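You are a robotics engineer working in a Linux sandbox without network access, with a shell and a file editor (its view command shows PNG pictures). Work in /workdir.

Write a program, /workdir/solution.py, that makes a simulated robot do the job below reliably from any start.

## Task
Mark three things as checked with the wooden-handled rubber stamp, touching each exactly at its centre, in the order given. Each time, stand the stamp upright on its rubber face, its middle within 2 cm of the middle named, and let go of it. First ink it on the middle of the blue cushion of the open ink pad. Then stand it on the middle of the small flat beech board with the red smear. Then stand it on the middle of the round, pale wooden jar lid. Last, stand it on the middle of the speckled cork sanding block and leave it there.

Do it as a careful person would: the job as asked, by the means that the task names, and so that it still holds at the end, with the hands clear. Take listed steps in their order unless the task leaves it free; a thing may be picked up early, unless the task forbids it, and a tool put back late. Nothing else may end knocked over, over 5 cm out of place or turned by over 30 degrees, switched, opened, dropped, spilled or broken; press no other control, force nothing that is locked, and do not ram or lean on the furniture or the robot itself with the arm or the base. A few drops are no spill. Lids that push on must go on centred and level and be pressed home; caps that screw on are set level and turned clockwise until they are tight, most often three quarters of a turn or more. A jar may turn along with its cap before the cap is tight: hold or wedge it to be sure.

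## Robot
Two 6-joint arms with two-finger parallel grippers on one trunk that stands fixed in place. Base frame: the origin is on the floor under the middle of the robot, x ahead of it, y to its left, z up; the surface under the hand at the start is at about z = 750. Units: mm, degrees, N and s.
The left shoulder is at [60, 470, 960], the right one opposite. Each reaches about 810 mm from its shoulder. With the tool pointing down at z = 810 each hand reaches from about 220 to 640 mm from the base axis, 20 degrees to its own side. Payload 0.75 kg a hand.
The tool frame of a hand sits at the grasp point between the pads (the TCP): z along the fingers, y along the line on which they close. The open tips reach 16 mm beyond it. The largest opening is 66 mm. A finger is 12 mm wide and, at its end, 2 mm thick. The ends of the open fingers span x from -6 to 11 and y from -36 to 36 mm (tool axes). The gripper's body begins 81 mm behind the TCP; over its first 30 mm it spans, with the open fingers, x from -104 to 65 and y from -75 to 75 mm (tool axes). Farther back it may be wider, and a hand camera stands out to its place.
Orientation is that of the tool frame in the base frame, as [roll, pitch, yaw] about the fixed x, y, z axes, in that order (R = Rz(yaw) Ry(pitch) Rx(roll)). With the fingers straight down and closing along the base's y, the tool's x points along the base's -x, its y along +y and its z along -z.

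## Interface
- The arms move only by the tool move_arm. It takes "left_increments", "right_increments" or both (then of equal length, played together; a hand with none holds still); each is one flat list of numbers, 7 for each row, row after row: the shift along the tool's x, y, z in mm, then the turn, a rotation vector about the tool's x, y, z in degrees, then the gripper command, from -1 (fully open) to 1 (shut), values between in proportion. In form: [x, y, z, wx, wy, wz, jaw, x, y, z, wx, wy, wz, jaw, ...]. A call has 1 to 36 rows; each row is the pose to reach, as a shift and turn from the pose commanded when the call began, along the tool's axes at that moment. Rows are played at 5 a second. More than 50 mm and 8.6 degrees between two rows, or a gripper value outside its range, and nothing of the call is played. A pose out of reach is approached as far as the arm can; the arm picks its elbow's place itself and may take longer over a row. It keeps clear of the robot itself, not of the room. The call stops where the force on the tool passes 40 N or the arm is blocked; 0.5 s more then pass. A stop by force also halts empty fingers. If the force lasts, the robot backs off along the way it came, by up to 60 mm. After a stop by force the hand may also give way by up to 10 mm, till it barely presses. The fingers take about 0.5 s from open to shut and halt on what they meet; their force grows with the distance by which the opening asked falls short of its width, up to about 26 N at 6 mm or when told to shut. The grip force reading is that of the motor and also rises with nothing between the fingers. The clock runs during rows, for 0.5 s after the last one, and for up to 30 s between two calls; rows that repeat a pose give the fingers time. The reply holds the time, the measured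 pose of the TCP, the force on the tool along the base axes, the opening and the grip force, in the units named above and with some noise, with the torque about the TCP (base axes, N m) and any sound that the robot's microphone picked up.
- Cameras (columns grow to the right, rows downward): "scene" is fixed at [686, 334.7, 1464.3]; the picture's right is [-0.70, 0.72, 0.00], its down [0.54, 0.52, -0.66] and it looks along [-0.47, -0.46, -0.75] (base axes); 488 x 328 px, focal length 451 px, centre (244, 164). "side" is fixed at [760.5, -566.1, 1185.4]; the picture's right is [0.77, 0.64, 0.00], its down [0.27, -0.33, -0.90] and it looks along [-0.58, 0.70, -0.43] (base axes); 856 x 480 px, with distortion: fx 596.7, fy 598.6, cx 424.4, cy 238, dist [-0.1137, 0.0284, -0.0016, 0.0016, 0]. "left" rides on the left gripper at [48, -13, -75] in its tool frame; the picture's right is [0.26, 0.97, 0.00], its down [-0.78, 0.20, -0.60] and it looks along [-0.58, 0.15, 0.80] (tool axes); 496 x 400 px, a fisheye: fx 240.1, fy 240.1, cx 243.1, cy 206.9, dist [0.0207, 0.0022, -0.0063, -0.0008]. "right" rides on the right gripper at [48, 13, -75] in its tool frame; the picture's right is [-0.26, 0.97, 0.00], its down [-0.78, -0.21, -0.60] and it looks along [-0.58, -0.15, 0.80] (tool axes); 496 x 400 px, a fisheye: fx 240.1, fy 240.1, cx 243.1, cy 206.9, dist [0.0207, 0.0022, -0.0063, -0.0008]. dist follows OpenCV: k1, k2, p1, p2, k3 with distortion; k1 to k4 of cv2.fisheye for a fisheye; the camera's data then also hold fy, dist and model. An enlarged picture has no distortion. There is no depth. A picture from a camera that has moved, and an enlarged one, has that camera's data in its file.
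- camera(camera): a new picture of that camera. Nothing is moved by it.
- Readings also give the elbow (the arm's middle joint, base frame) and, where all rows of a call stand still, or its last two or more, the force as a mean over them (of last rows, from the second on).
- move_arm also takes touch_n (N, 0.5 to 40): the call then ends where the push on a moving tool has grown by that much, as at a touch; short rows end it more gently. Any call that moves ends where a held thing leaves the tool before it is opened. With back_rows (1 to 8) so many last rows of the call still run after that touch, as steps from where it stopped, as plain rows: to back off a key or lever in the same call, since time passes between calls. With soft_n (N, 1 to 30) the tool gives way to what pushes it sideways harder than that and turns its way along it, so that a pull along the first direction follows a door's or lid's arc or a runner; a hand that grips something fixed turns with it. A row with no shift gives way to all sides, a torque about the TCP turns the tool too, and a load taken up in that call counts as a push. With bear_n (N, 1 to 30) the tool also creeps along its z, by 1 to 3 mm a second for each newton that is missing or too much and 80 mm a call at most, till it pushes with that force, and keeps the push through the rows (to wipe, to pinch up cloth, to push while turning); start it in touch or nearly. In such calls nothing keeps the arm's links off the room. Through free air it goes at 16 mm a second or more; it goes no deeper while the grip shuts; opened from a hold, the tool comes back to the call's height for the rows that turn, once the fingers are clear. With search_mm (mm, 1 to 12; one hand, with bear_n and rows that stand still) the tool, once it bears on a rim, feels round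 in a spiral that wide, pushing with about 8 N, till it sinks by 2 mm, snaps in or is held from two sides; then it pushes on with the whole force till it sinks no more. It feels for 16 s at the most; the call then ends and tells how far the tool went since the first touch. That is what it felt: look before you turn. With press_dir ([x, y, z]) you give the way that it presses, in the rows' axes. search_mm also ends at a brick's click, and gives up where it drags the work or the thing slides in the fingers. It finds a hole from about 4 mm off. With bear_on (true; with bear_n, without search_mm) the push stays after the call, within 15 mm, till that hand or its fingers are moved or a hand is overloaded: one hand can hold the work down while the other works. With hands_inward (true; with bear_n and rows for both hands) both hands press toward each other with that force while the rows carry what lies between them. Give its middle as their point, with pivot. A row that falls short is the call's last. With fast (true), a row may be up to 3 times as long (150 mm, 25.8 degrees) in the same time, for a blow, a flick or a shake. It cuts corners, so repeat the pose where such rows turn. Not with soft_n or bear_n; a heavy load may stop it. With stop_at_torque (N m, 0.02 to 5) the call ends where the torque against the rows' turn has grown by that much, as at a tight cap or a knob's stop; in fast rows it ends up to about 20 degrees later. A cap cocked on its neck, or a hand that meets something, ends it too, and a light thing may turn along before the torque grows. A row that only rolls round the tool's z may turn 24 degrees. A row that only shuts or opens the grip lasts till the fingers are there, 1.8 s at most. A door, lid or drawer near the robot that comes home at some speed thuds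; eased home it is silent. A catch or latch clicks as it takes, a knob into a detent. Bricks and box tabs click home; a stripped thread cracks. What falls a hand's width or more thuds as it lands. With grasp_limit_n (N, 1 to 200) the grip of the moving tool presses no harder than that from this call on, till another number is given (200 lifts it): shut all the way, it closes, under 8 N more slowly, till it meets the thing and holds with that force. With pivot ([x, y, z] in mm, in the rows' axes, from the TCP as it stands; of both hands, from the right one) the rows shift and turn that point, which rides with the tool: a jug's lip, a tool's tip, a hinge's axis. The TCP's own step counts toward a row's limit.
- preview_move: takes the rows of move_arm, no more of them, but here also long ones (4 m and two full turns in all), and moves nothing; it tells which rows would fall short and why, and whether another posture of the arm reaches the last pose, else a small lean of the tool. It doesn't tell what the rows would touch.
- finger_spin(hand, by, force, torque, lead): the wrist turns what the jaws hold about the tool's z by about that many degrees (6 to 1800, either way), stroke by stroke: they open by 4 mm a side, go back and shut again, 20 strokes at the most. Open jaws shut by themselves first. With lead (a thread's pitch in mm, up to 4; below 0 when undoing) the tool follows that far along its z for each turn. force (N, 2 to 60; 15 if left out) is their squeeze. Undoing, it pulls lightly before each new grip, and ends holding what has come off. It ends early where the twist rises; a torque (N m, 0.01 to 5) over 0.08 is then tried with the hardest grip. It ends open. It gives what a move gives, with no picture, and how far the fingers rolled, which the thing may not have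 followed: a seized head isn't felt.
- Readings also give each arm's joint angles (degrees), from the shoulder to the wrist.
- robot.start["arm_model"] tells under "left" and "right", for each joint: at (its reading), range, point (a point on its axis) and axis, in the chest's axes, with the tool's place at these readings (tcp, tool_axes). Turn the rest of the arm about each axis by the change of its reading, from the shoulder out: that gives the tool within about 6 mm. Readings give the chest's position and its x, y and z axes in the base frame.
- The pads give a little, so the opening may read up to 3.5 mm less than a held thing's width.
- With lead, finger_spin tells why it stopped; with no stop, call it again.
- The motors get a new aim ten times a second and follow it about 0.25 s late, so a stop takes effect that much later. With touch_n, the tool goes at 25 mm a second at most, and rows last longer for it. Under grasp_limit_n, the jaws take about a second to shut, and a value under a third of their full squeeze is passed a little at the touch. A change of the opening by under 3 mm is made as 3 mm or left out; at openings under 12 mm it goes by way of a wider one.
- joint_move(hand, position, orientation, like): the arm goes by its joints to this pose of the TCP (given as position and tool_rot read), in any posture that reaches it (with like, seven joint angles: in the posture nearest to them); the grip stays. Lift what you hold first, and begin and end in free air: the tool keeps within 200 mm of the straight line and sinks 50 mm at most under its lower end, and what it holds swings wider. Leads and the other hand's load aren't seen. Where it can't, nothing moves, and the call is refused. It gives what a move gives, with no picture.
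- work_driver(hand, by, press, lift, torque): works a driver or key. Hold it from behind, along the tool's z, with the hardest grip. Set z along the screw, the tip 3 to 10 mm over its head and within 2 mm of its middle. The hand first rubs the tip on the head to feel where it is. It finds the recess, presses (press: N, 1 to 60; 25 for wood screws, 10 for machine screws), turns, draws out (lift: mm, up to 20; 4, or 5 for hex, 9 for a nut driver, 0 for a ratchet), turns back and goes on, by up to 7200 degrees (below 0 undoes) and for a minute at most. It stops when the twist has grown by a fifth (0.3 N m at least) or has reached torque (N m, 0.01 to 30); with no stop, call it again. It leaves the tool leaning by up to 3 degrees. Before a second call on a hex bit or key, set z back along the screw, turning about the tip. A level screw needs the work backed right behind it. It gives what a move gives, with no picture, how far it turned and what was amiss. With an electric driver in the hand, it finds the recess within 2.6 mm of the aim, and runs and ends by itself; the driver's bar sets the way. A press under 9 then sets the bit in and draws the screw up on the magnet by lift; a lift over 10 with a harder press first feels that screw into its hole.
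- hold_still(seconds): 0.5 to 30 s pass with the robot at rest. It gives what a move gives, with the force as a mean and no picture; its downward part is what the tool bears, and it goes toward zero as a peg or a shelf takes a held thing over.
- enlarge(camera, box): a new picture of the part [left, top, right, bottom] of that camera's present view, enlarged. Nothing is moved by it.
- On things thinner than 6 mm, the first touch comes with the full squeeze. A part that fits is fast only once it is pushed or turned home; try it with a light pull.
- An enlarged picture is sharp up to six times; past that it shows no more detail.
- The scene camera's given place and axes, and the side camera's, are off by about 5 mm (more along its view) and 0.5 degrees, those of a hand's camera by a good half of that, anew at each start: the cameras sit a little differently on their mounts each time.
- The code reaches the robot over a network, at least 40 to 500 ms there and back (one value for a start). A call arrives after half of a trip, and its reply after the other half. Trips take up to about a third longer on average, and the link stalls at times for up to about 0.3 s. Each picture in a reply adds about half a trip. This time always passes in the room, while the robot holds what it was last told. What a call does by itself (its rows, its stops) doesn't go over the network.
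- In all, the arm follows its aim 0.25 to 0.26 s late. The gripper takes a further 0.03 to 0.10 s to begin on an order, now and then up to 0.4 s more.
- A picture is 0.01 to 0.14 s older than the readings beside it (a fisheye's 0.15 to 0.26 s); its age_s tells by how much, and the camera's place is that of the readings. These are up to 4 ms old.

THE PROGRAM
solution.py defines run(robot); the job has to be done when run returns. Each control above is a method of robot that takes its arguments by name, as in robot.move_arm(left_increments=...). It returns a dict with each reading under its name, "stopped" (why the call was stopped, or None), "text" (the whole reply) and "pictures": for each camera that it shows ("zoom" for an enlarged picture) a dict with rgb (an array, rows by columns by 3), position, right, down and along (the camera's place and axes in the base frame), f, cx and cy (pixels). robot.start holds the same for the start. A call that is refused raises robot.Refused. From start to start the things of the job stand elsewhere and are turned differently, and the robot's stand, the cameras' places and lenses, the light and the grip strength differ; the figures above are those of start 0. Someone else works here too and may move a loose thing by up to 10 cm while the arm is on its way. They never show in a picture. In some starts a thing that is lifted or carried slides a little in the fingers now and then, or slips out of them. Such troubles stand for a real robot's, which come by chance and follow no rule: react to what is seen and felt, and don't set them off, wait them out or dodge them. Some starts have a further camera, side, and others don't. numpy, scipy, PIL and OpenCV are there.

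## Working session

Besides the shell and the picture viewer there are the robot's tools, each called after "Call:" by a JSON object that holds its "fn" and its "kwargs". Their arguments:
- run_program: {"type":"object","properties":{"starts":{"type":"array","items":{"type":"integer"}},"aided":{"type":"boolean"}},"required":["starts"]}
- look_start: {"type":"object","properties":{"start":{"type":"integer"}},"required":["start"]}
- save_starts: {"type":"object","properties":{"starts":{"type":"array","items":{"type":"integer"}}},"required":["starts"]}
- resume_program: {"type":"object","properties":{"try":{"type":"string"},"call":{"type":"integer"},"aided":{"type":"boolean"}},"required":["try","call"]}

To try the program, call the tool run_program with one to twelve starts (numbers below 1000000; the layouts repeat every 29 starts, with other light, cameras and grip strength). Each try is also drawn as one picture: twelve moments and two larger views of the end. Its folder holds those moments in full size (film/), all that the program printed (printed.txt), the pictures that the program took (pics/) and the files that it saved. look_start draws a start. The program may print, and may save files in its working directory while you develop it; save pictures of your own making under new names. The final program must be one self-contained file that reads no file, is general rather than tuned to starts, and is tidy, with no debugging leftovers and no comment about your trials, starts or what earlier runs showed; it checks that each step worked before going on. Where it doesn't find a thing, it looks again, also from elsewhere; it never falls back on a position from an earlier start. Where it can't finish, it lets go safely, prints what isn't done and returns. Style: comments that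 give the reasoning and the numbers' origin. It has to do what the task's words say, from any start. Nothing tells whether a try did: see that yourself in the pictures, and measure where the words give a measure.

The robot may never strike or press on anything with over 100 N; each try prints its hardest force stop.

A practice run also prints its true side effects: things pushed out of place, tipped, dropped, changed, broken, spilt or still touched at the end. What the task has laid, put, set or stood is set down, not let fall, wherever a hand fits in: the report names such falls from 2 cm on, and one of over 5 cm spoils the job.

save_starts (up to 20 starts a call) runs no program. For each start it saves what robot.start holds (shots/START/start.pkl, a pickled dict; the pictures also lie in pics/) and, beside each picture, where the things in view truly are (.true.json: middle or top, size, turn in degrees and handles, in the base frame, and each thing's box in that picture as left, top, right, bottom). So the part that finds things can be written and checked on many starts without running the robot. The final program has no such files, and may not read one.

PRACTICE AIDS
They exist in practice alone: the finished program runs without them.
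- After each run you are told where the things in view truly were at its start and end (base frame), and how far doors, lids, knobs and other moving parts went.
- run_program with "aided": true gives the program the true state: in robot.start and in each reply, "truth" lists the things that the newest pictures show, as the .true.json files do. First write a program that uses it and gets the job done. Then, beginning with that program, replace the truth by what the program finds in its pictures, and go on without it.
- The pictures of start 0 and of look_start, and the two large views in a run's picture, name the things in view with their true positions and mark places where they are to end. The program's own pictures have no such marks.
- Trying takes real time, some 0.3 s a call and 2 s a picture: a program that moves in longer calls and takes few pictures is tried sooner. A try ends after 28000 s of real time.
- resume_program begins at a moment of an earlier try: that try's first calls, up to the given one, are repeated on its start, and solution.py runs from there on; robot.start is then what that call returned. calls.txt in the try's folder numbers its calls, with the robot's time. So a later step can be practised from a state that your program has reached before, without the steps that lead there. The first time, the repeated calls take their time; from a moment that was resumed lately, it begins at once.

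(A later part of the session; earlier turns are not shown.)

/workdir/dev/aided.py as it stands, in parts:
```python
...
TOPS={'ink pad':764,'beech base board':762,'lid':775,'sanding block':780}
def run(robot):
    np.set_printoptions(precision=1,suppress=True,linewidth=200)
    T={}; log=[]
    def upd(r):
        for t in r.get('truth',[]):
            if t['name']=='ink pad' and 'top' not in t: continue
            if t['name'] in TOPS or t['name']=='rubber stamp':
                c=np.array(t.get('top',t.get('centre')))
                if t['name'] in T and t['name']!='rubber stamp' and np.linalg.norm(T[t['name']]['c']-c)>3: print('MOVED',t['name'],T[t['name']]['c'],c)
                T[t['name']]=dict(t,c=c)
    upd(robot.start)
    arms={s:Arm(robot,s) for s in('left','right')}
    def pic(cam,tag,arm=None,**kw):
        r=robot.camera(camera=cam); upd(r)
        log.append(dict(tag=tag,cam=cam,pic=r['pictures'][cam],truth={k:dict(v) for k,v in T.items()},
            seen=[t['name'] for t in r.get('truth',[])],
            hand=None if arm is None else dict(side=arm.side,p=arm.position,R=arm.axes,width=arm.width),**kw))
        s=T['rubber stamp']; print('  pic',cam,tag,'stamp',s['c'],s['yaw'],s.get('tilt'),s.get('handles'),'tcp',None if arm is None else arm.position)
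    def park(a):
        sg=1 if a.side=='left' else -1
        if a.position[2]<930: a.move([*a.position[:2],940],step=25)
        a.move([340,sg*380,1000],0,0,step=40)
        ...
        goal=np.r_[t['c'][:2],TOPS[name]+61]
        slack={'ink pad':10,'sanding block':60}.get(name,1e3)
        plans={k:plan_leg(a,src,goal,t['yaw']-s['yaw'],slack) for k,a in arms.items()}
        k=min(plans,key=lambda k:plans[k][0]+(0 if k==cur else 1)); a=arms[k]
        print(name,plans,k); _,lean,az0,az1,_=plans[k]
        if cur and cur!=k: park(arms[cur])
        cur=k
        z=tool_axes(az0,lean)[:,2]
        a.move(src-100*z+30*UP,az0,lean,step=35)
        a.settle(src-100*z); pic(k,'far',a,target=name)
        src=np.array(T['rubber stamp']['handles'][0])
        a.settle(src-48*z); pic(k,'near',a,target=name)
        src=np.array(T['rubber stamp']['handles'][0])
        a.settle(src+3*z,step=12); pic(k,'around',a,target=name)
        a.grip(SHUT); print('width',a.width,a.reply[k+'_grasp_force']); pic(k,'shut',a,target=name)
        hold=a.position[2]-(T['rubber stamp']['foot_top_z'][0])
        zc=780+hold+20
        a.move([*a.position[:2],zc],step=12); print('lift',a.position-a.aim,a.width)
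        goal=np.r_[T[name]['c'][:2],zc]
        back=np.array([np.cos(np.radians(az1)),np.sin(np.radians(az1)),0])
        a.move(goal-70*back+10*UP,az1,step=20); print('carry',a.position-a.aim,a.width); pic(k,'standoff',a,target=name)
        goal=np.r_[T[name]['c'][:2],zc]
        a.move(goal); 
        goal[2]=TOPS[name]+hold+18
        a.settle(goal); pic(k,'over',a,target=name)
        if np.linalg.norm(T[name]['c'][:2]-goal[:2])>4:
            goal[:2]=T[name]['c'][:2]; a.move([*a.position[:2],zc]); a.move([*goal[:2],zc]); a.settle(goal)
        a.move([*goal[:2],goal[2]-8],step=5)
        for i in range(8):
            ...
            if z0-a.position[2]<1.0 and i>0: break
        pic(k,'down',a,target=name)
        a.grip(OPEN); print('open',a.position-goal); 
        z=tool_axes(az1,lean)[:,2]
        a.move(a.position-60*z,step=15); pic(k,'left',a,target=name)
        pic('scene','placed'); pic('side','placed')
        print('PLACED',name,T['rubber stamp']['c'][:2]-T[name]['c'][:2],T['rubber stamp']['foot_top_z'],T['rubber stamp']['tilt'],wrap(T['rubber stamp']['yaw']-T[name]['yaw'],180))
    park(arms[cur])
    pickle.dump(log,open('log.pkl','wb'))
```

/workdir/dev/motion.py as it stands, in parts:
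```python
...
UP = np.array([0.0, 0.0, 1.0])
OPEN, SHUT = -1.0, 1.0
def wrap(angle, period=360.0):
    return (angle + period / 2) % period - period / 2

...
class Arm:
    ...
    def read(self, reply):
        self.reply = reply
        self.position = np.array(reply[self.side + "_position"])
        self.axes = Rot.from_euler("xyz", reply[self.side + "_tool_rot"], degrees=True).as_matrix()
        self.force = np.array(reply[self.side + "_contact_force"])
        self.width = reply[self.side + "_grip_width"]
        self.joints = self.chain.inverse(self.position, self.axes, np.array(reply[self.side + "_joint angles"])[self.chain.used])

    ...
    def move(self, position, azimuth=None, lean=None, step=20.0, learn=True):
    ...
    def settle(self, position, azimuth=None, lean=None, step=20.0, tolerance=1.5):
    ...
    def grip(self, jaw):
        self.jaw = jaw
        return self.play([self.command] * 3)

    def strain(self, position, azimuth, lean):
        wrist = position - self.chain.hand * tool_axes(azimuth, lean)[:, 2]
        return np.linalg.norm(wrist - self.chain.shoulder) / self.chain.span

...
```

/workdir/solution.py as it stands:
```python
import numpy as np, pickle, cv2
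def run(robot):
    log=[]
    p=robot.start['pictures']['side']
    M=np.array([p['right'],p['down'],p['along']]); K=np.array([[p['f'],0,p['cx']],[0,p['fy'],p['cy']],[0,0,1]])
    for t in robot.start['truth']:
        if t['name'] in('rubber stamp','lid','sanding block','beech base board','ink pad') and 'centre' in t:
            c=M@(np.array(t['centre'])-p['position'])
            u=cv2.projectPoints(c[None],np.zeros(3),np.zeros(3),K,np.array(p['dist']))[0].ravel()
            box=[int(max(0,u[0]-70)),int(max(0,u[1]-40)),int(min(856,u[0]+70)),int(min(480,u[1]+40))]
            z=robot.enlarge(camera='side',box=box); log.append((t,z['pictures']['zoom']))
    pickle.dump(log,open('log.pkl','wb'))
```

View /workdir/dev/v.png

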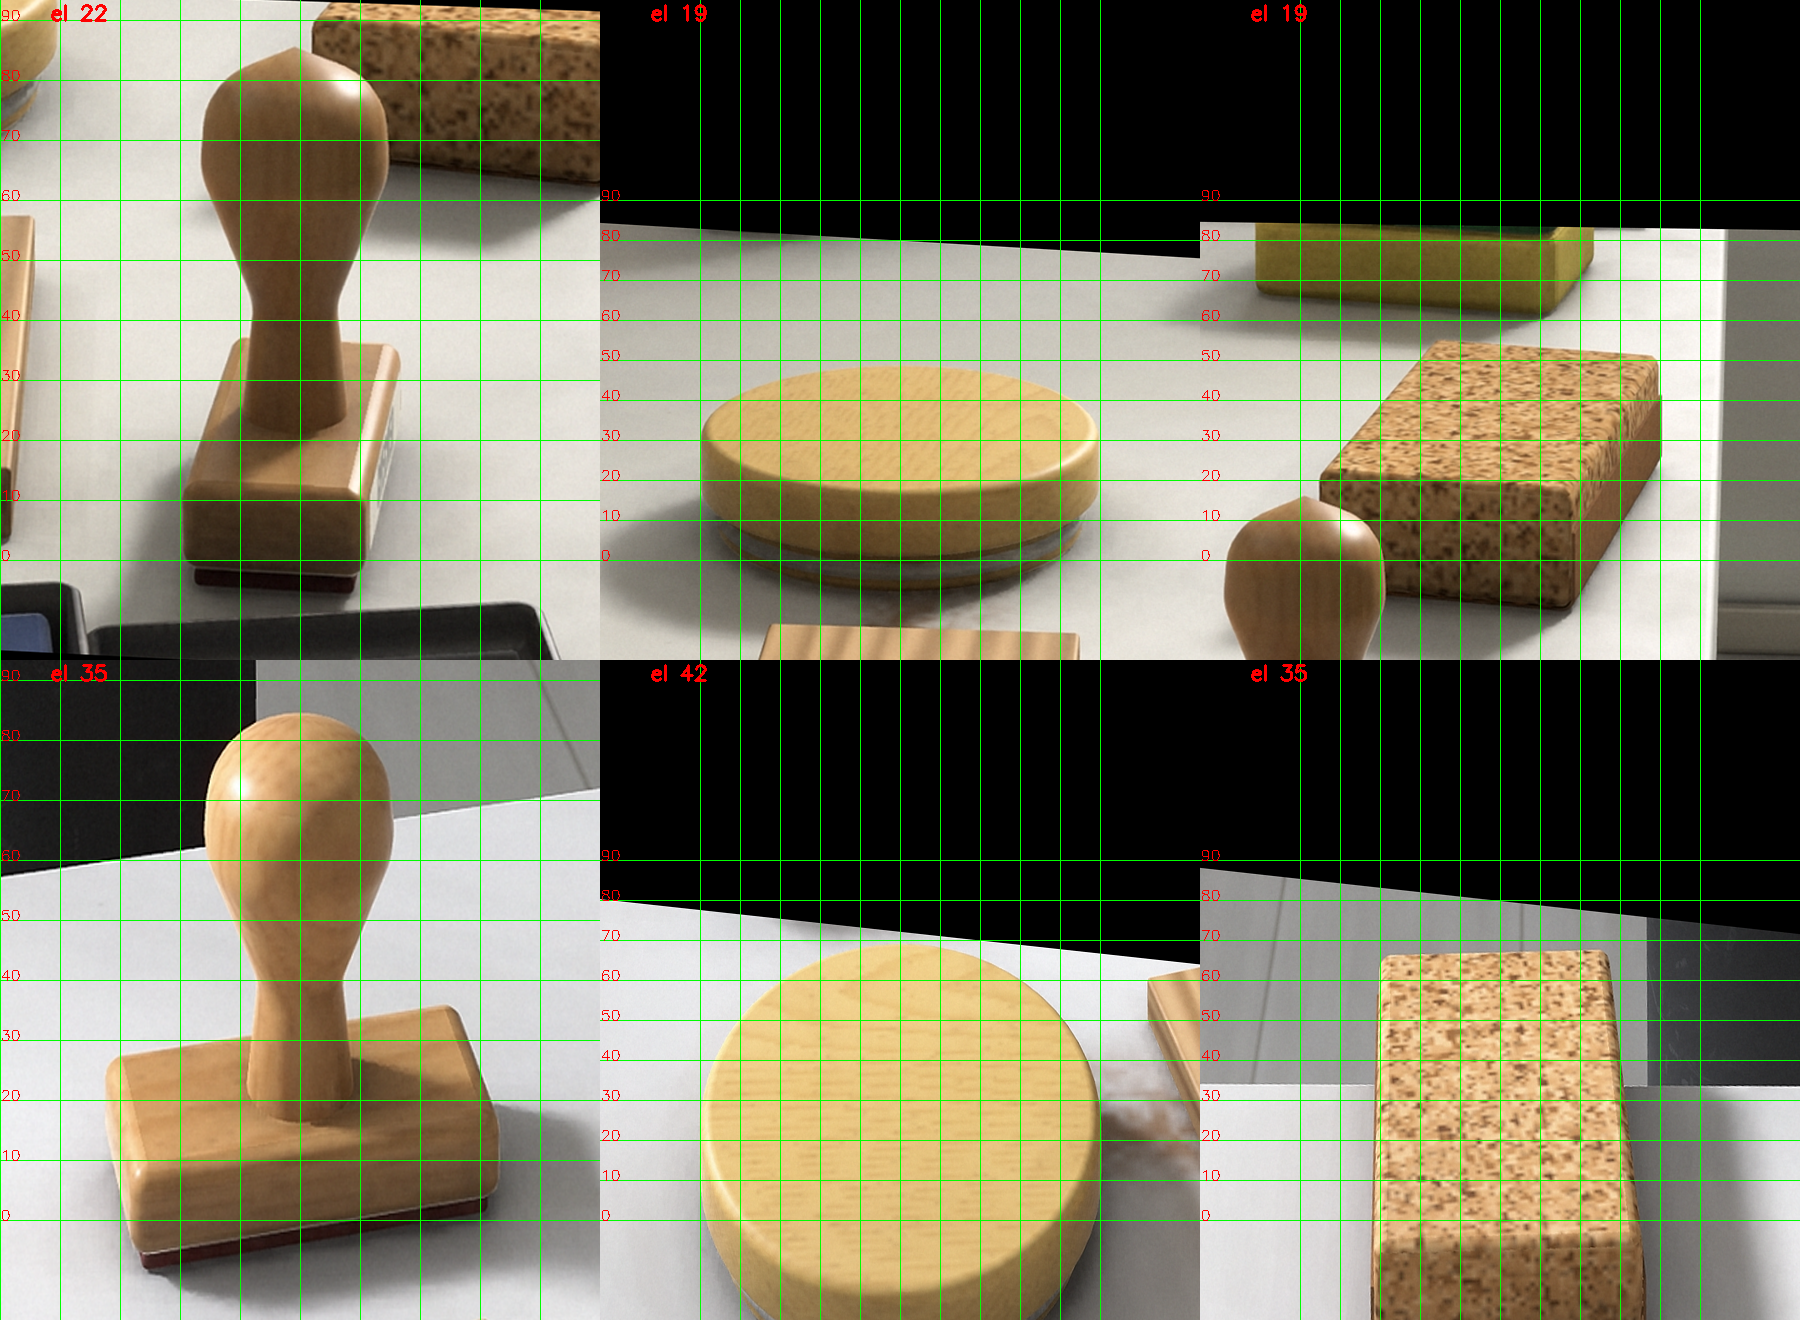

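```bash
cd /workdir; python3 - <<'E'
s=open('dev/motion.py').read()
i=s.index('    def strain(')
s=s[:i]+'''    def awkwardness(self, position, azimuth, lean):
        chain = self.chain
        azimuth, lean = np.broadcast_arrays(np.radians(azimuth), np.radians(lean))
        fingers = np.stack([np.cos(azimuth) * np.sin(lean), np.sin(azimuth) * np.sin(lean), -np.cos(lean)], -1)
        x, y, z = np.moveaxis(position - chain.hand * fingers - chain.shoulder, -1, 0)
        stretch = np.sqrt(x * x + y * y + z * z) / chain.span
        heading = np.arctan2(y, x)
        slope = np.arctan2(z, np.hypot(x, y)) - np.arccos(np.minimum(stretch, 1))
        outward = np.sin(lean) * np.cos(azimuth - heading)
        under = outward * np.sin(slope) + np.cos(lean) * np.cos(slope)
        aside = np.sin(lean) * np.sin(azimuth - heading)
        bend = np.degrees(np.arcsin(np.minimum(np.hypot(under, aside), 1)))
        roll = np.degrees(np.abs(np.arctan2(aside, under)))
        def over(value, free, unit):
            return (np.maximum(value - free, 0) / unit) ** 2
        return (over(stretch, 0.87, 0.04) + over(stretch, 0.96, 0.002) + over(-stretch, -0.42, 0.03) + over(-bend, -30, 5)
                + over(roll, 70, 15) + (np.degrees(azimuth - heading) / 90) ** 2 + over(np.degrees(np.abs(azimuth)), 80, 10))

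    def bearing(self, position):
        d = position - self.chain.shoulder
        return np.degrees(np.arctan2(d[1], d[0]))

def plan_leg(arm, source, goal, turn, slack):
    offsets = np.arange(-90, 91, 5.0)
    lean, first, last = np.meshgrid(np.arange(0, 61, 5.0), arm.bearing(source) + offsets, arm.bearing(goal) + offsets, indexing='ij')
    along = [arm.awkwardness(source + s * (goal - source) + 30 * UP, first + s * (last - first), lean) for s in np.linspace(0, 1, 5)]
    r = np.radians(first); l = np.radians(lean)
    back = np.stack([np.cos(r) * np.sin(l), np.sin(r) * np.sin(l), -np.cos(l)], -1)
    along.append(arm.awkwardness(source - 100 * back, first, lean))
    miss = np.abs(wrap(last - first - turn, 180))
    cost = np.max(along, axis=0) + 0.5 * (along[0] + along[4]) + (lean / 22) ** 2 + (miss / slack) ** 2
    k = np.unravel_index(np.argmin(cost), cost.shape)
    return tuple(round(float(v[k]),1) for v in (cost, lean, first, last, miss))
'''
open('dev/motion.py','w').write(s)
s=open('dev/aided.py').read()
s=s.replace("def run(robot):\n","def run(robot):\n    log=[]\n    try: go(robot,log)\n    finally: pickle.dump(log,open('log.pkl','wb'))\ndef go(robot,log):\n").replace("T={}; log=[]","T={}").replace("    pickle.dump(log,open('log.pkl','wb'))\n","") 
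s=s.replace("    def pic(cam","    T0={k:v['c'] for k,v in T.items()}\n    def pic(cam")
s=s.replace("a.move(src-100*z+30*UP,az0,lean,step=35)\n        a.settle(src-100*z)","a.move(src-100*z+10*UP,az0,lean,step=35)\n        a.settle(src-100*z)")
s=s.replace("        a.settle(src-48*z);","        if np.linalg.norm(src+100*0-(a.aim+100*z))>8: print('STAMP MOVED'); a.move(src-100*z)\n        a.settle(src-48*z);")
s=s.replace("        a.settle(src+3*z,step=12)","        if np.linalg.norm(src-(a.aim+48*z))>8: print('STAMP MOVED2'); a.move(src-100*z); a.settle(src-48*z)\n        a.settle(src+3*z,step=12)")
s=s.replace("        goal=np.r_[T[name]['c'][:2],zc]\n        a.move(goal); ","        if a.width<15:\n            print('LOST'); a.grip(OPEN); a.move(a.position+60*UP); pic(k,'lost',a); park(a); pic('scene','lost'); pic('side','lost'); return\n        goal=np.r_[T[name]['c'][:2],zc]\n        a.move(goal); ")
s=s.replace("a.move(goal-70*back+10*UP,az1,step=20)","a.move(goal-50*back,az1,step=20)")
open('dev/aided.py','w').write(s)
E
cat dev/motion.py dev/aided.py > solution.py
cat > dev/plans.py <<'E'
import sys,pickle,json,glob; sys.path.insert(0,'dev')
from motion import *
class R: pass
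for s in range(29):
    r=R(); r.start=pickle.load(open(f'shots/{s}/start.pkl','rb'))
    th={}
    for f in glob.glob(f'shots/{s}/pics/*.true.json'):
        for t in json.load(open(f))['things']:
            if t['name']=='ink pad' and 'top' not in t: continue
            th[t['name']]=t
    arms={k:Arm(r,k) for k in('left','right')}
    src=np.array(th['rubber stamp']['handles'][0]); yaw=-90; out=[]
    for n,top in {'ink pad':764,'beech base board':762,'lid':775,'sanding block':780}.items():
        t=th[n]; goal=np.r_[t.get('top',t.get('centre'))[:2],top+61]
        pl={k:plan_leg(a,src,goal,t['yaw']-yaw,{'ink pad':10,'sanding block':60}.get(n,1e3)) for k,a in arms.items()}
        k=min(pl,key=lambda k:pl[k][0]); out.append(f'{k[0]} {pl[k][:4]}'); src=goal; yaw+=pl[k][3]-pl[k][2]
    print(s,*out)
E
python3 dev/plans.py
```

```text
0 l (1.3, 20.0, -56.2, -64.8) l (2.7, 30.0, -24.8, -45.2) r (4.0, 40.0, 62.1, 70.6) r (0.3, 10.0, 30.6, 69.2)
1 l (0.2, 5.0, -52.9, -53.2) l (1.5, 25.0, -18.2, -45.7) r (3.7, 35.0, 49.9, 52.5) r (1.0, 20.0, 47.5, 29.2)
2 l (0.7, 15.0, -52.3, -57.4) l (3.8, 35.0, 2.6, -45.0) r (4.0, 40.0, 55.5, 62.4) r (1.1, 20.0, 47.4, 21.9)
3 l (0.6, 0.0, -83.8, 8.3) l (2.5, 30.0, -6.7, -38.2) r (2.0, 30.0, 48.2, 35.6) r (0.3, 10.0, 30.6, 71.0)
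4 l (0.4, 0.0, -81.1, 0.8) l (0.4, 10.0, -39.2, -51.5) r (1.3, 25.0, 55.0, 44.2) r (0.4, 5.0, 74.2, 22.0)
5 l (0.1, 5.0, -49.0, -34.9) l (1.4, 25.0, -49.9, -44.8) r (4.2, 40.0, 39.5, 12.4) r (0.9, 20.0, 37.4, 36.0)
6 l (0.9, 10.0, -80.0, 18.3) l (6.5, 45.0, 8.3, -24.3) r (14.5, 55.0, 28.4, -7.5) r (1.0, 20.0, 27.5, 62.7)
7 l (0.2, 10.0, -55.7, -60.6) l (0.5, 15.0, -50.6, -50.6) r (1.5, 25.0, 53.6, 44.2) r (0.2, 5.0, 19.2, 80.2)
8 r (3.4, 35.0, 9.9, 57.7) l (2.5, 30.0, -80.1, -49.4) r (1.5, 25.0, 47.7, 36.4) r (0.4, 5.0, 6.4, 71.9)
9 l (0.1, 5.0, -60.3, -34.8) l (0.5, 15.0, -39.8, -48.7) r (2.2, 30.0, 53.5, 35.6) r (0.3, 10.0, 50.6, 34.9)
10 l (0.1, 5.0, -37.6, -50.1) l (2.0, 25.0, -65.1, -38.9) l (4.8, 40.0, -13.9, -51.6) r (0.8, 20.0, 39.3, 57.7)
11 l (1.6, 15.0, -82.0, 9.3) r (2.9, 35.0, 58.8, 44.4) r (3.0, 35.0, 44.4, 6.4) r (0.3, 5.0, 11.4, 76.8)
12 l (0.1, 0.0, -57.1, -47.6) l (1.0, 20.0, -22.6, -47.6) r (2.8, 35.0, 57.0, 74.2) r (0.1, 5.0, 49.2, 46.9)
13 l (0.8, 15.0, -50.5, -71.5) l (1.2, 20.0, -36.5, -45.5) r (4.0, 40.0, 65.4, 62.4) r (0.9, 20.0, 37.4, 55.3)
14 l (0.1, 5.0, -56.0, -55.8) l (1.5, 25.0, -35.8, -51.3) r (1.1, 20.0, 50.2, 36.4) r (0.1, 5.0, 26.4, 58.3)
15 l (0.9, 20.0, -52.3, -54.6) l (1.2, 20.0, -39.6, -44.9) r (4.2, 40.0, 60.5, 62.5) r (0.9, 20.0, 37.5, 53.2)
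16 l (1.2, 20.0, -56.7, -15.5) l (7.7, 45.0, -75.5, -57.2) r (2.5, 30.0, 41.8, 33.4) r (0.6, 15.0, 48.4, 30.1)
17 l (0.1, 0.0, -37.6, -51.3) l (1.1, 20.0, -51.3, -40.9) l (4.8, 40.0, -65.9, -51.6) r (1.2, 20.0, 64.3, 24.8)
18 l (0.0, 0.0, -50.1, -46.8) l (0.8, 20.0, -36.8, -46.0) r (3.6, 35.0, 51.3, 65.6) r (0.8, 10.0, 65.6, 15.4)
19 l (0.4, 5.0, -79.1, 1.2) l (3.0, 30.0, 1.2, -43.8) r (5.0, 40.0, 46.9, 10.6) r (0.6, 10.0, 60.6, 25.4)
20 l (2.8, 25.0, -72.4, 20.2) r (3.2, 35.0, 57.3, 43.3) r (3.2, 35.0, 43.3, 13.4) r (0.5, 15.0, 18.4, 62.7)
21 l (0.0, 0.0, -42.2, -41.4) l (1.6, 25.0, -66.4, -39.4) l (8.8, 45.0, -9.4, -48.4) r (1.9, 30.0, 41.1, 48.2)
22 l (2.0, 25.0, -76.6, -1.7) l (7.2, 45.0, -1.7, -38.7) r (1.8, 25.0, 42.3, 36.4) r (0.1, 5.0, 41.4, 36.8)
23 l (0.3, 10.0, -35.3, -53.2) l (2.2, 30.0, -8.2, -44.6) r (4.4, 40.0, 58.1, 70.6) r (0.4, 10.0, 55.6, 21.6)
24 l (0.4, 10.0, -33.9, -65.3) l (2.2, 30.0, -70.3, -44.7) r (4.3, 40.0, 58.0, 70.6) r (0.5, 10.0, 60.6, 23.4)
25 l (0.6, 15.0, -43.6, -65.4) l (3.7, 35.0, -5.4, -49.8) r (1.3, 25.0, 45.8, 33.4) r (0.6, 15.0, 18.4, 56.4)
26 l (0.2, 5.0, -33.0, -63.8) l (2.4, 30.0, -8.8, -34.7) r (4.2, 40.0, 58.0, 70.6) r (0.2, 10.0, 45.6, 48.8)
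27 l (0.0, 0.0, -54.9, -38.9) l (0.0, 0.0, -33.9, -46.2) l (2.9, 35.0, -16.2, -50.1) r (0.3, 10.0, 37.9, 69.6)
28 l (0.8, 10.0, -78.1, 2.4) l (3.5, 35.0, -12.6, -51.1) r (0.9, 20.0, 46.1, 36.4) r (0.2, 5.0, 56.4, 20.5)
```

Call:
{"fn": "run_program", "kwargs": {"starts": [1,2,3,4,5,6,7,8,9,10,11,12], "aided": true}}

```text
start 1: the program ran to its end; ended at 157 s after 144 calls; force stops 0; side effects: none; picture: runs/007_start1/film.png
truly, at the start (base frame, mm): rubber stamp middle [347.0, 12.0, 789.0], turned -90.0 degrees; ink pad top [377.0, 172.0, 764.0], turned -92.0 degrees; beech base board middle [485.0, 35.0, 756.0], turned 23.0 degrees; lid middle [530.0, -110.0, 763.0], turned -90.0 degrees; sanding block middle [381.0, -99.0, 765.0], turned -145.0 degrees; ink pad middle [413.0, 171.0, 758.0], turned -92.0 degrees; sponge middle [420.0, -350.0, 766.0]; kitchen scale tare button middle [674.0, -125.0, 769.0], slid to -0.0 (shut 0.0, open 2.0); large brass pulley middle [560.0, 190.0, 756.0], turned -82.0 degrees; long steel bolt middle [532.0, 260.0, 753.0], turned 50.0 degrees; large brass pulley middle [605.0, 130.0, 756.0], turned -104.0 degrees; windmill sails middle [729.0, 180.0, 959.0], turned to -0.0 degrees (shut 0.0, open 360.0); spray bottle trigger middle [790.0, -233.0, 975.0], turned to -0.0 degrees (shut 0.0, open 20.0); oil dish middle [640.0, -400.0, 773.0], turned -90.0 degrees; green five-hole strip middle [655.0, 80.0, 750.0], turned -102.0 degrees; cleaning cloth middle [453.0, -504.0, 751.0], its own corners [[354.0, -410.0, 751.0], [358.0, -598.0, 751.0], [546.0, -595.0, 751.0], [542.0, -407.0, 751.0]], 100% lying open
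truly, at the end (base frame, mm): rubber stamp middle [389.0, -107.0, 819.0], turned -134.0 degrees; ink pad top [377.0, 172.0, 764.0], turned -92.0 degrees; beech base board middle [485.0, 35.0, 756.0], turned 23.0 degrees; lid middle [530.0, -110.0, 763.0], turned -90.0 degrees; sanding block middle [381.0, -99.0, 765.0], turned -145.0 degrees; sponge middle [420.0, -350.0, 766.0]; wooden sorting tray middle [450.0, 430.0, 763.0], turned -90.0 degrees; cleaning cloth middle [453.0, -504.0, 751.0], its own corners [[354.0, -410.0, 751.0], [358.0, -598.0, 751.0], [546.0, -595.0, 751.0], [542.0, -407.0, 751.0]], 100% lying open; ink pad middle [413.0, 171.0, 758.0], turned -92.0 degrees; long steel bolt middle [532.0, 260.0, 753.0], turned 50.0 degrees; oil dish middle [640.0, -400.0, 773.0], turned -90.0 degrees; large brass pulley middle [560.0, 190.0, 756.0], turned -82.0 degrees; windmill sails middle [729.0, 180.0, 959.0], turned to -0.0 degrees (shut 0.0, open 360.0); large brass pulley middle [605.0, 130.0, 756.0], turned -104.0 degrees
truly, parts that move: kitchen scale tare button slides from 0 (shut) to 2 (open) mm: -0 at the start, -0 to -0 on the way, -0 at the end; windmill sails turns from 0 (shut) to 360 (open) degrees: -0 at the start, -0 to -0 on the way, -0 at the end; spray bottle trigger turns from 0 (shut) to 20 (open) degrees: -0 at the start, -0 to -0 on the way, -0 at the end; winding key turns from 0 (shut) to 360 (open) degrees: 0 at the start, 0 to 0 on the way, 0 at the end; brake lever turns from 0 (shut) to 30 (open) degrees: -0 at the start, -0 to -0 on the way, -0 at the end
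-115.0 0 [[529.0, -109.0, 836.0]] tcp [ 507.3 -134.5  885.5]
  pic scene placed stamp [ 529. -109.  814.] -115.0 0 [[529.0, -109.0, 836.0]] tcp None
  pic side placed stamp [ 529. -109.  814.] -115.0 0 [[529.0, -109.0, 836.0]] tcp None
PLACED lid [-1.  1.] [775.0, 853.0] 0 -25.0
sanding block {'left': (18.7, 60.0, -36.0, -25.6, 40.4), 'right': (1.0, 20.0, 47.6, 29.2, 11.6)} right
  settle right [ 506. -134.  930.] [[1.1, 1.2, 0.1], [-0.9, -0.5, -2.1], [-1.6, 1.4, -2.3], [1.0, -2.1, -0.7]] F [15.9 11.6 -1.4] lag [[-1.9, -0.7, -0.1], [0.7, 0.3, -0.1]]
  pic right far stamp [ 529. -109.  814.] -115.0 0 [[529.0, -109.0, 836.0]] tcp [ 506.9 -136.4  929.3]
  settle right [ 518. -121.  881.] [[0.1, -2.0, 0.3], [1.9, 1.4, 0.7], [-0.8, -0.1, -0.1]] F [20.6 14.1 -3. ] lag [[-1.8, -0.7, 0.1], [0.7, 0.1, 0.1]]
  pic right near stamp [ 529. -109.  814.] -115.0 0 [[529.0, -109.0, 836.0]] tcp [ 517.1 -121.2  881. ]
  settle right [ 530. -108.  833.] [[-0.8, 1.0, 0.9], [0.8, 1.5, 0.4], [0.2, 1.2, -0.6]] F [20.1 15.1 -3.6] lag [[-1.9, -0.4, -0.4], [0.7, 0.6, 0.1]]
  pic right around stamp [ 529. -109.  814.] -115.0 0 [[529.0, -109.0, 836.0]] tcp [ 529.9 -107.   832.6]
width 26.9 29.3
  pic right shut stamp [ 532. -112.  815.] -114.0 2 [[533.0, -112.0, 837.0]] tcp [ 530.  -107.1  832.6]
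lift [-1.2 -0.8 -3.2] 26.9
carry [0.8 0.5 5.7] 26.9
  pic right standoff stamp [ 343. -132.  845.] -133.0 1 [[343.0, -132.0, 867.0]] tcp [ 338.2 -122.9  863.3]
  settle right [381. -99. 856.] [[0.3, -0.5, -1.9], [1.0, 0.4, -0.7]] F [ 0.9  1.2 -8. ] lag [[-1.5, -0.5, 0.0], [0.7, 0.3, 0.2]]
  pic right over stamp [ 386. -107.  837.] -133.0 1 [[387.0, -107.0, 859.0]] tcp [382.  -98.6 854.9]
   down [  0.9  -0.4 -10.4] [2.  3.7 5.7] 26.9 expected contact at -18
   down [  0.9  -0.6 -13.8] [0.7 2.8 5.6] 26.9 expected contact at -18
   down [  0.8  -1.1 -16.3] [2.3 2.9 6.2] 26.9 expected contact at -18
   down [  0.9  -0.4 -17.6] [-0.3  1.3  7.5] 26.9 expected contact at -18
   down [  2.2   0.3 -18. ] [ 1.9  2.4 10.6] 26.9 expected contact at -18
  pic right down stamp [ 388. -107.  819.] -134.0 1 [[388.0, -107.0, 841.0]] tcp [383.2 -98.7 837.6]
open [  3.7   1.  -17.2]
  pic right left stamp [ 389. -107.  819.] -134.0 0 [[389.0, -107.0, 841.0]] tcp [ 366.8 -108.8  895.4]
  pic scene placed stamp [ 389. -107.  819.] -134.0 0 [[389.0, -107.0, 841.0]] tcp None
  pic side placed stamp [ 389. -107.  819.] -134.0 0 [[389.0, -107.0, 841.0]] tcp None
PLACED sanding block [ 8. -8.] [780.0, 858.0] 0 11.0

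start 2: the program ran to its end; ended at 186 s after 140 calls; force stops 0; side effects: none; picture: runs/007_start2/film.png
truly, at the start (base frame, mm): rubber stamp middle [417.0, 9.0, 789.0], turned -90.0 degrees; ink pad top [353.0, 203.0, 764.0], turned -94.0 degrees; beech base board middle [526.0, 5.0, 756.0], turned -168.0 degrees; lid middle [530.0, -110.0, 763.0], turned -90.0 degrees; sanding block middle [372.0, -136.0, 765.0], turned 3.0 degrees; ink pad middle [389.0, 201.0, 758.0], turned -94.0 degrees; long steel bolt middle [532.0, 260.0, 753.0], turned 50.0 degrees; sponge middle [420.0, -350.0, 766.0]; large brass pulley middle [560.0, 190.0, 756.0], turned -82.0 degrees; large brass pulley middle [605.0, 130.0, 756.0], turned -104.0 degrees; wooden sorting tray middle [450.0, 430.0, 763.0], turned -90.0 degrees; windmill sails middle [729.0, 180.0, 959.0], turned to -0.0 degrees (shut 0.0, open 360.0); long steel bolt middle [388.0, 455.0, 757.0], turned -70.0 degrees; green five-hole strip middle [655.0, 80.0, 750.0], turned -102.0 degrees; kitchen scale tare button middle [674.0, -125.0, 769.0], slid to -0.0 (shut 0.0, open 2.0); cleaning cloth middle [453.0, -504.0, 751.0], its own corners [[354.0, -411.0, 751.0], [358.0, -598.0, 751.0], [546.0, -595.0, 751.0], [542.0, -408.0, 751.0]], 100% lying open
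truly, at the end (base frame, mm): rubber stamp middle [369.0, -136.0, 819.0], turned -159.0 degrees; ink pad top [353.0, 203.0, 764.0], turned -94.0 degrees; beech base board middle [526.0, 5.0, 756.0], turned -168.0 degrees; lid middle [530.0, -110.0, 763.0], turned -90.0 degrees; sanding block middle [372.0, -136.0, 765.0], turned 3.0 degrees; sponge middle [420.0, -350.0, 766.0]; long steel bolt middle [388.0, 455.0, 757.0], turned -70.0 degrees; wooden sorting tray middle [450.0, 430.0, 763.0], turned -90.0 degrees; cleaning cloth middle [453.0, -504.0, 751.0], its own corners [[354.0, -411.0, 751.0], [358.0, -598.0, 751.0], [546.0, -595.0, 751.0], [542.0, -408.0, 751.0]], 100% lying open; ink pad middle [389.0, 201.0, 758.0], turned -94.0 degrees; green five-hole strip middle [474.0, 519.0, 754.0], turned -82.0 degrees; red five-hole strip middle [502.0, 520.0, 754.0], turned -96.0 degrees; long steel bolt middle [532.0, 260.0, 753.0], turned 50.0 degrees; pick-up magnet middle [600.0, 490.0, 764.0], turned -90.0 degrees; oil dish middle [640.0, -400.0, 773.0], turned -90.0 degrees; large brass pulley middle [560.0, 190.0, 756.0], turned -82.0 degrees
truly, parts that move: windmill sails turns from 0 (shut) to 360 (open) degrees: -0 at the start, -0 to -0 on the way, -0 at the end; kitchen scale tare button slides from 0 (shut) to 2 (open) mm: -0 at the start, -0 to -0 on the way, -0 at the end; winding key turns from 0 (shut) to 360 (open) degrees: 0 at the start, 0 to 0 on the way, 0 at the end; spray bottle trigger turns from 0 (shut) to 20 (open) degrees: -0 at the start, -0 to -0 on the way, -0 at the end
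7.3 expected contact at -18
  pic right down stamp [ 536. -114.  816.] -138.0 4 [[537.0, -115.0, 837.0]] tcp [ 532.7 -107.3  833.1]
open [  2.2   1.5 -20.5]
  pic right left stamp [ 535. -112.  814.] -139.0 0 [[535.0, -112.0, 836.0]] tcp [ 514.1 -141.6  873.8]
  pic scene placed stamp [ 535. -112.  814.] -139.0 0 [[535.0, -112.0, 836.0]] tcp None
  pic side placed stamp [ 535. -112.  814.] -139.0 0 [[535.0, -112.0, 836.0]] tcp None
PLACED lid [ 5. -2.] [775.0, 853.0] 0 -49.0
sanding block {'left': (27.0, 60.0, -60.8, -87.8, 11.0), 'right': (1.1, 20.0, 42.0, 21.9, 17.9)} right
  settle right [ 510. -135.  930.] [[-0.9, 0.8, 0.4]] F [4.5 2.3 6.5] lag [[-1.8, -0.6, -0.5], [0.6, 0.5, 0.2]]
  pic right far stamp [ 535. -112.  814.] -139.0 0 [[535.0, -112.0, 836.0]] tcp [ 508.7 -134.1  930.4]
  settle right [ 523. -123.  881.] [[-0.2, 1.2, 0.1]] F [-16.7 -14.4   0.6] lag [[-1.8, -0.4, -0.6], [0.5, 0.5, 0.2]]
  pic right near stamp [ 535. -112.  814.] -139.0 0 [[535.0, -112.0, 836.0]] tcp [ 522.6 -121.8  881.2]
  settle right [ 536. -111.  833.] [[0.0, 0.7, -1.2]] F [-15.6 -11.2   3.7] lag [[-1.8, -0.1, -0.8], [0.2, 0.5, 0.2]]
  pic right around stamp [ 535. -112.  814.] -139.0 0 [[535.0, -112.0, 836.0]] tcp [ 535.8 -110.6  832. ]
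width 27.0 33.0
  pic right shut stamp [ 536. -113.  815.] -139.0 1 [[536.0, -113.0, 836.0]] tcp [ 536.  -110.4  831.9]
lift [-1.9 -1.6 -6.9] 27.0
carry [3.9 1.8 8.9] 27.0
  pic right standoff stamp [ 326. -154.  847.] -159.0 1 [[326.0, -155.0, 868.0]] tcp [ 329.5 -152.8  865.8]
  settle right [ 372. -136.  855.] [[0.1, 0.5, 1.5], [0.5, -0.1, -0.1]] F [2.6 3.9 6.6] lag [[-1.3, 0.0, -0.7], [0.4, 0.7, -0.2]]
  pic right over stamp [ 369. -138.  836.] -159.0 1 [[370.0, -138.0, 858.0]] tcp [ 372.5 -136.1  854.8]
   down [ 0.5  0.6 -9.4] [3.4 2.5 6.3] 27.0 expected contact at -18
   down [  0.7   0.7 -11.9] [3.5 3.  6.8] 27.0 expected contact at -18
   down [ -0.3   0.7 -16.2] [3.9 4.9 6.9] 27.0 expected contact at -18
   down [  0.5   1.4 -16.1] [3.4 3.1 8.8] 27.0 expected contact at -18
  pic right down stamp [ 370. -137.  820.] -160.0 1 [[370.0, -137.0, 841.0]] tcp [ 372.5 -134.6  838.8]
open [ -0.5   1.2 -18.4]
  pic right left stamp [ 369. -136.  819.] -159.0 0 [[369.0, -136.0, 841.0]] tcp [ 350.8 -144.   890.9]
  pic scene placed stamp [ 369. -136.  819.] -159.0 0 [[369.0, -136.0, 841.0]] tcp None
  pic side placed stamp [ 369. -136.  819.] -159.0 0 [[369.0, -136.0, 841.0]] tcp None
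PLACED sanding block [-3.  0.] [780.0, 858.0] 0 18.0

start 3: the program ran to its end; ended at 147 s after 134 calls; force stops 0; side effects: none; picture: runs/007_start3/film.png
truly, at the start (base frame, mm): rubber stamp middle [321.0, 40.0, 789.0], turned -90.0 degrees; ink pad top [326.0, 233.0, 764.0], turned -177.0 degrees; beech base board middle [480.0, 0.0, 756.0], turned -9.0 degrees; lid middle [480.0, -110.0, 763.0], turned -90.0 degrees; sanding block middle [339.0, -56.0, 765.0], turned -169.0 degrees; ink pad middle [328.0, 197.0, 758.0], turned -177.0 degrees; long steel bolt middle [482.0, 260.0, 753.0], turned 50.0 degrees; large brass pulley middle [510.0, 190.0, 756.0], turned -82.0 degrees; large brass pulley middle [555.0, 130.0, 756.0], turned -104.0 degrees; windmill sails middle [679.0, 180.0, 959.0], turned to -0.0 degrees (shut 0.0, open 360.0); sponge middle [370.0, -350.0, 766.0]; wooden sorting tray middle [400.0, 430.0, 763.0], turned -90.0 degrees; long steel bolt middle [338.0, 455.0, 757.0], turned -70.0 degrees; green five-hole strip middle [605.0, 80.0, 750.0], turned -102.0 degrees; kitchen scale tare button middle [624.0, -125.0, 769.0], slid to -0.0 (shut 0.0, open 2.0); green five-hole strip middle [424.0, 519.0, 754.0], turned -82.0 degrees
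truly, at the end (base frame, mm): rubber stamp middle [337.0, -46.0, 819.0], turned 2.0 degrees; ink pad top [326.0, 233.0, 764.0], turned -177.0 degrees; beech base board middle [480.0, 0.0, 756.0], turned -9.0 degrees; lid middle [480.0, -110.0, 763.0], turned -90.0 degrees; sanding block middle [339.0, -56.0, 765.0], turned -169.0 degrees; sponge middle [370.0, -350.0, 766.0]; wooden sorting tray middle [400.0, 430.0, 763.0], turned -90.0 degrees; cleaning cloth middle [403.0, -504.0, 751.0], its own corners [[304.0, -411.0, 751.0], [308.0, -598.0, 751.0], [496.0, -595.0, 751.0], [492.0, -408.0, 751.0]], 100% lying open; green five-hole strip middle [424.0, 519.0, 754.0], turned -82.0 degrees; ink pad middle [328.0, 197.0, 758.0], turned -177.0 degrees; red five-hole strip middle [452.0, 520.0, 754.0], turned -96.0 degrees; long steel bolt middle [482.0, 260.0, 753.0], turned 50.0 degrees; pick-up magnet middle [550.0, 490.0, 764.0], turned -90.0 degrees; oil dish middle [590.0, -400.0, 773.0], turned -90.0 degrees; large brass pulley middle [510.0, 190.0, 756.0], turned -82.0 degrees; windmill sails middle [679.0, 180.0, 959.0], turned to -0.0 degrees (shut 0.0, open 360.0)
truly, parts that move: windmill sails turns from 0 (shut) to 360 (open) degrees: -0 at the start, -0 to -0 on the way, -0 at the end; kitchen scale tare button slides from 0 (shut) to 2 (open) mm: -0 at the start, -0 to -0 on the way, -0 at the end; spray bottle trigger turns from 0 (shut) to 20 (open) degrees: -0 at the start, -0 to -0 on the way, -0 at the end; winding key turns from 0 (shut) to 360 (open) degrees: 0 at the start, 0 to 0 on the way, 0 at the end
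 [ 480.8 -109.9  834.8]
open [  0.   -0.7 -20.7]
  pic right left stamp [ 477. -109.  814.] -42.0 0 [[477.0, -109.0, 836.0]] tcp [ 454.9 -127.7  883.7]
  pic scene placed stamp [ 477. -109.  814.] -42.0 0 [[477.0, -109.0, 836.0]] tcp None
  pic side placed stamp [ 477. -109.  814.] -42.0 0 [[477.0, -109.0, 836.0]] tcp None
PLACED lid [-3.  1.] [775.0, 853.0] 0 48.0
sanding block {'left': (10.1, 50.0, -39.3, -7.1, 20.8), 'right': (0.3, 10.0, 25.9, 71.0, 7.9)} right
  settle right [ 461. -117.  934.] [[1.8, -1.2, 1.5], [-0.2, -0.6, -4.5], [0.0, -1.2, -1.8], [0.6, -0.0, 0.3]] F [ 0.8  0.3 -7.5] lag [[-1.4, -0.5, 0.1], [0.5, -0.0, 0.5]]
  pic right far stamp [ 477. -109.  814.] -42.0 0 [[477.0, -109.0, 836.0]] tcp [ 462.  -116.6  934.8]
  settle right [ 470. -113.  883.] [[0.7, 0.5, 3.4], [1.1, -0.7, -0.2]] F [-1.3 -2.6  3.9] lag [[-1.4, -0.5, 0.1], [0.7, 0.1, 0.5]]
  pic right near stamp [ 477. -109.  814.] -42.0 0 [[477.0, -109.0, 836.0]] tcp [ 470.6 -113.3  883.1]
  settle right [ 477. -109.  833.] [[-1.3, -1.5, -2.4], [0.5, -0.0, -2.0], [-0.4, -0.0, -1.0]] F [14.7 14.2 -5.5] lag [[-1.8, -0.5, -0.3], [0.4, 0.2, 0.3]]
  pic right around stamp [ 477. -109.  814.] -42.0 0 [[477.0, -109.0, 836.0]] tcp [ 477.1 -108.8  832. ]
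width 27.7 32.9
  pic right shut stamp [ 474. -106.  814.] -42.0 0 [[474.0, -106.0, 836.0]] tcp [ 475.2 -110.3  831.9]
lift [-0.2 -0.8 -0.1] 27.7
carry [ 2.2 -0.2  4. ] 27.7
  pic right standoff stamp [323. -97. 845.] 3.0 3 [[322.0, -97.0, 866.0]] tcp [ 324.9 -103.5  860.9]
  settle right [339. -56. 855.] [[-0.6, -0.9, 0.0]] F [2.5 0.9 4.8] lag [[-1.5, -0.4, -0.6], [0.7, 0.3, 0.3]]
  pic right over stamp [336. -50. 838.] 3.0 2 [[335.0, -50.0, 860.0]] tcp [338.4 -56.9 854.9]
   down [ -0.1   1.2 -10.7] [0.2 2.2 5.6] 27.7 expected contact at -18
   down [  0.2   1.6 -13.5] [1.4 1.7 5.5] 27.7 expected contact at -18
   down [ -0.4   1.7 -17.3] [1.4 2.4 4.4] 27.7 expected contact at -18
   down [ -0.1   1.9 -18.3] [0.3 2.6 7. ] 27.7 expected contact at -18
   down [  0.5   2.9 -18.6] [0.9 2.2 9.2] 27.7 expected contact at -18
  pic right down stamp [338. -46. 820.] 3.0 2 [[337.0, -47.0, 842.0]] tcp [339.5 -53.1 836.3]
open [ -0.6   1.7 -23. ]
  pic right left stamp [337. -46. 819.] 2.0 0 [[337.0, -46.0, 841.0]] tcp [335.4 -64.8 889.8]
  pic scene placed stamp [337. -46. 819.] 2.0 0 [[337.0, -46.0, 841.0]] tcp None
  pic side placed stamp [337. -46. 819.] 2.0 0 [[337.0, -46.0, 841.0]] tcp None
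PLACED sanding block [-2. 10.] [780.0, 858.0] 0 -9.0

start 4: the program ran to its end; ended at 156 s after 148 calls; force stops 0; side effects: none; picture: runs/007_start4/film.png
truly, at the start (base frame, mm): rubber stamp middle [341.0, 52.0, 789.0], turned -90.0 degrees; ink pad top [363.0, 223.0, 764.0], turned 174.0 degrees; beech base board middle [410.0, 30.0, 756.0], turned -90.0 degrees; lid middle [430.0, -110.0, 763.0], turned -90.0 degrees; sanding block middle [318.0, -140.0, 765.0], turned -99.0 degrees; ink pad middle [359.0, 187.0, 758.0], turned 174.0 degrees; long steel bolt middle [432.0, 260.0, 753.0], turned 50.0 degrees; large brass pulley middle [460.0, 190.0, 756.0], turned -82.0 degrees; windmill sails middle [629.0, 180.0, 959.0], turned to -0.0 degrees (shut 0.0, open 360.0); kitchen scale tare button middle [574.0, -125.0, 769.0], slid to -0.0 (shut 0.0, open 2.0); large brass pulley middle [505.0, 130.0, 756.0], turned -104.0 degrees; sponge middle [320.0, -350.0, 766.0]; spray bottle trigger middle [690.0, -233.0, 975.0], turned to -0.0 degrees (shut 0.0, open 20.0); wooden sorting tray middle [350.0, 430.0, 763.0], turned -90.0 degrees; green five-hole strip middle [555.0, 80.0, 750.0], turned -102.0 degrees; spray bottle middle [690.0, -270.0, 885.0], turned -90.0 degrees
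truly, at the end (base frame, mm): rubber stamp middle [309.0, -133.0, 819.0], turned -84.0 degrees; ink pad top [363.0, 223.0, 764.0], turned 174.0 degrees; beech base board middle [410.0, 30.0, 756.0], turned -90.0 degrees; lid middle [430.0, -110.0, 763.0], turned -90.0 degrees; sanding block middle [318.0, -140.0, 765.0], turned -99.0 degrees; sponge middle [320.0, -350.0, 766.0]; wooden sorting tray middle [350.0, 430.0, 763.0], turned -90.0 degrees; cleaning cloth middle [353.0, -504.0, 751.0], its own corners [[254.0, -410.0, 751.0], [258.0, -598.0, 751.0], [446.0, -595.0, 751.0], [442.0, -408.0, 751.0]], 100% lying open; red five-hole strip middle [402.0, 520.0, 754.0], turned -96.0 degrees; long steel bolt middle [432.0, 260.0, 753.0], turned 50.0 degrees; ink pad middle [359.0, 187.0, 758.0], turned 174.0 degrees; pick-up magnet middle [500.0, 490.0, 764.0], turned -90.0 degrees; oil dish middle [540.0, -400.0, 773.0], turned -90.0 degrees; large brass pulley middle [460.0, 190.0, 756.0], turned -82.0 degrees; green triangular bracket middle [405.0, 618.0, 756.0], turned -55.0 degrees; windmill sails middle [629.0, 180.0, 959.0], turned to -0.0 degrees (shut 0.0, open 360.0)
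truly, parts that move: windmill sails turns from 0 (shut) to 360 (open) degrees: -0 at the start, -0 to -0 on the way, -0 at the end; kitchen scale tare button slides from 0 (shut) to 2 (open) mm: -0 at the start, -0 to -0 on the way, -0 at the end; spray bottle trigger turns from 0 (shut) to 20 (open) degrees: -0 at the start, -0 to -0 on the way, -0 at the end; winding key turns from 0 (shut) to 360 (open) degrees: 0 at the start, 0 to 0 on the way, 0 at the end; hoist lead screw turns from 0 (shut) to 360 (open) degrees: -0 at the start, -0 to -0 on the way, -0 at the end
4.9]
open [  0.5  -1.6 -21.9]
  pic right left stamp [ 426. -111.  814.] -31.0 0 [[426.0, -111.0, 836.0]] tcp [ 412.6 -129.7  885.7]
  pic scene placed stamp [ 426. -111.  814.] -31.0 0 [[426.0, -111.0, 836.0]] tcp None
  pic side placed stamp [ 426. -111.  814.] -31.0 0 [[426.0, -111.0, 836.0]] tcp None
PLACED lid [-4. -1.] [775.0, 853.0] 0 59.0
sanding block {'left': (7.1, 40.0, -52.8, -82.1, 38.7), 'right': (0.4, 5.0, 74.4, 22.0, 15.5)} right
  settle right [ 424. -119.  936.] [[1.4, 1.9, -0.0], [-0.7, 0.8, -2.2], [-0.8, 0.3, -2.7], [-0.8, 0.4, -0.3]] F [11.  12.3 -2.8] lag [[-1.9, -0.4, -0.3], [0.6, 0.5, -0.1]]
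  pic right far stamp [ 426. -111.  814.] -31.0 0 [[426.0, -111.0, 836.0]] tcp [ 422.9 -119.   935.3]
  settle right [ 425. -115.  884.] [[1.3, 0.4, 1.0], [-1.9, 0.6, -2.7], [-0.3, 0.9, 0.7]] F [-1.2  0.3 -9.4] lag [[-1.9, -0.5, -0.1], [0.4, 0.5, 0.1]]
  pic right near stamp [ 426. -111.  814.] -31.0 0 [[426.0, -111.0, 836.0]] tcp [ 424.6 -114.1  884.5]
  settle right [ 426. -111.  833.] [[0.8, 2.5, 3.2], [-1.9, 0.2, -2.5], [0.0, 1.3, 1.9], [-1.1, -0.9, -1.4]] F [11.7 11.8 -4.9] lag [[-1.9, -0.1, -0.1], [0.3, 0.5, -0.3]]
  pic right around stamp [ 426. -111.  814.] -31.0 0 [[426.0, -111.0, 836.0]] tcp [ 425.  -111.6  831.6]
width 27.0 21.1
  pic right shut stamp [ 422. -110.  814.] -32.0 0 [[422.0, -110.0, 836.0]] tcp [ 425.1 -111.7  831.6]
lift [-0.3 -0.7 -0.3] 27.0
carry [ 0.6 -0.6  2. ] 27.0
  pic right standoff stamp [ 261. -152.  841.] -84.0 4 [[262.0, -153.0, 862.0]] tcp [ 272.2 -159.3  858.6]
  settle right [ 318. -140.  855.] [[0.2, -0.4, 0.9]] F [-10.1 -11.8   0.7] lag [[-1.2, -0.7, 0.0], [0.9, 0.3, 0.3]]
  pic right over stamp [ 309. -134.  837.] -84.0 4 [[310.0, -135.0, 859.0]] tcp [ 318.2 -140.4  855.5]
   down [  1.5  -1.2 -11.1] [1.6 2.8 6.3] 27.0 expected contact at -18
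   down [  1.4  -1.5 -13.9] [2.2 1.7 5.8] 27.0 expected contact at -18
   down [  1.7  -0.8 -15.3] [0.4 1.  8.2] 27.0 expected contact at -18
   down [  2.9   0.  -15.5] [ 1.3  1.9 11.7] 27.0 expected contact at -18
  pic right down stamp [ 311. -134.  821.] -85.0 5 [[312.0, -135.0, 843.0]] tcp [ 320.9 -140.   839.1]
open [  1.9  -1.1 -20.1]
  pic right left stamp [ 309. -133.  819.] -84.0 0 [[309.0, -133.0, 841.0]] tcp [ 314.3 -142.3  893.6]
  pic scene placed stamp [ 309. -133.  819.] -84.0 0 [[309.0, -133.0, 841.0]] tcp None
  pic side placed stamp [ 309. -133.  819.] -84.0 0 [[309.0, -133.0, 841.0]] tcp None
PLACED sanding block [-9.  7.] [780.0, 858.0] 0 15.0

start 5: the program ran to its end; ended at 212 s after 149 calls; force stops 0; side effects: none; picture: runs/007_start5/film.png
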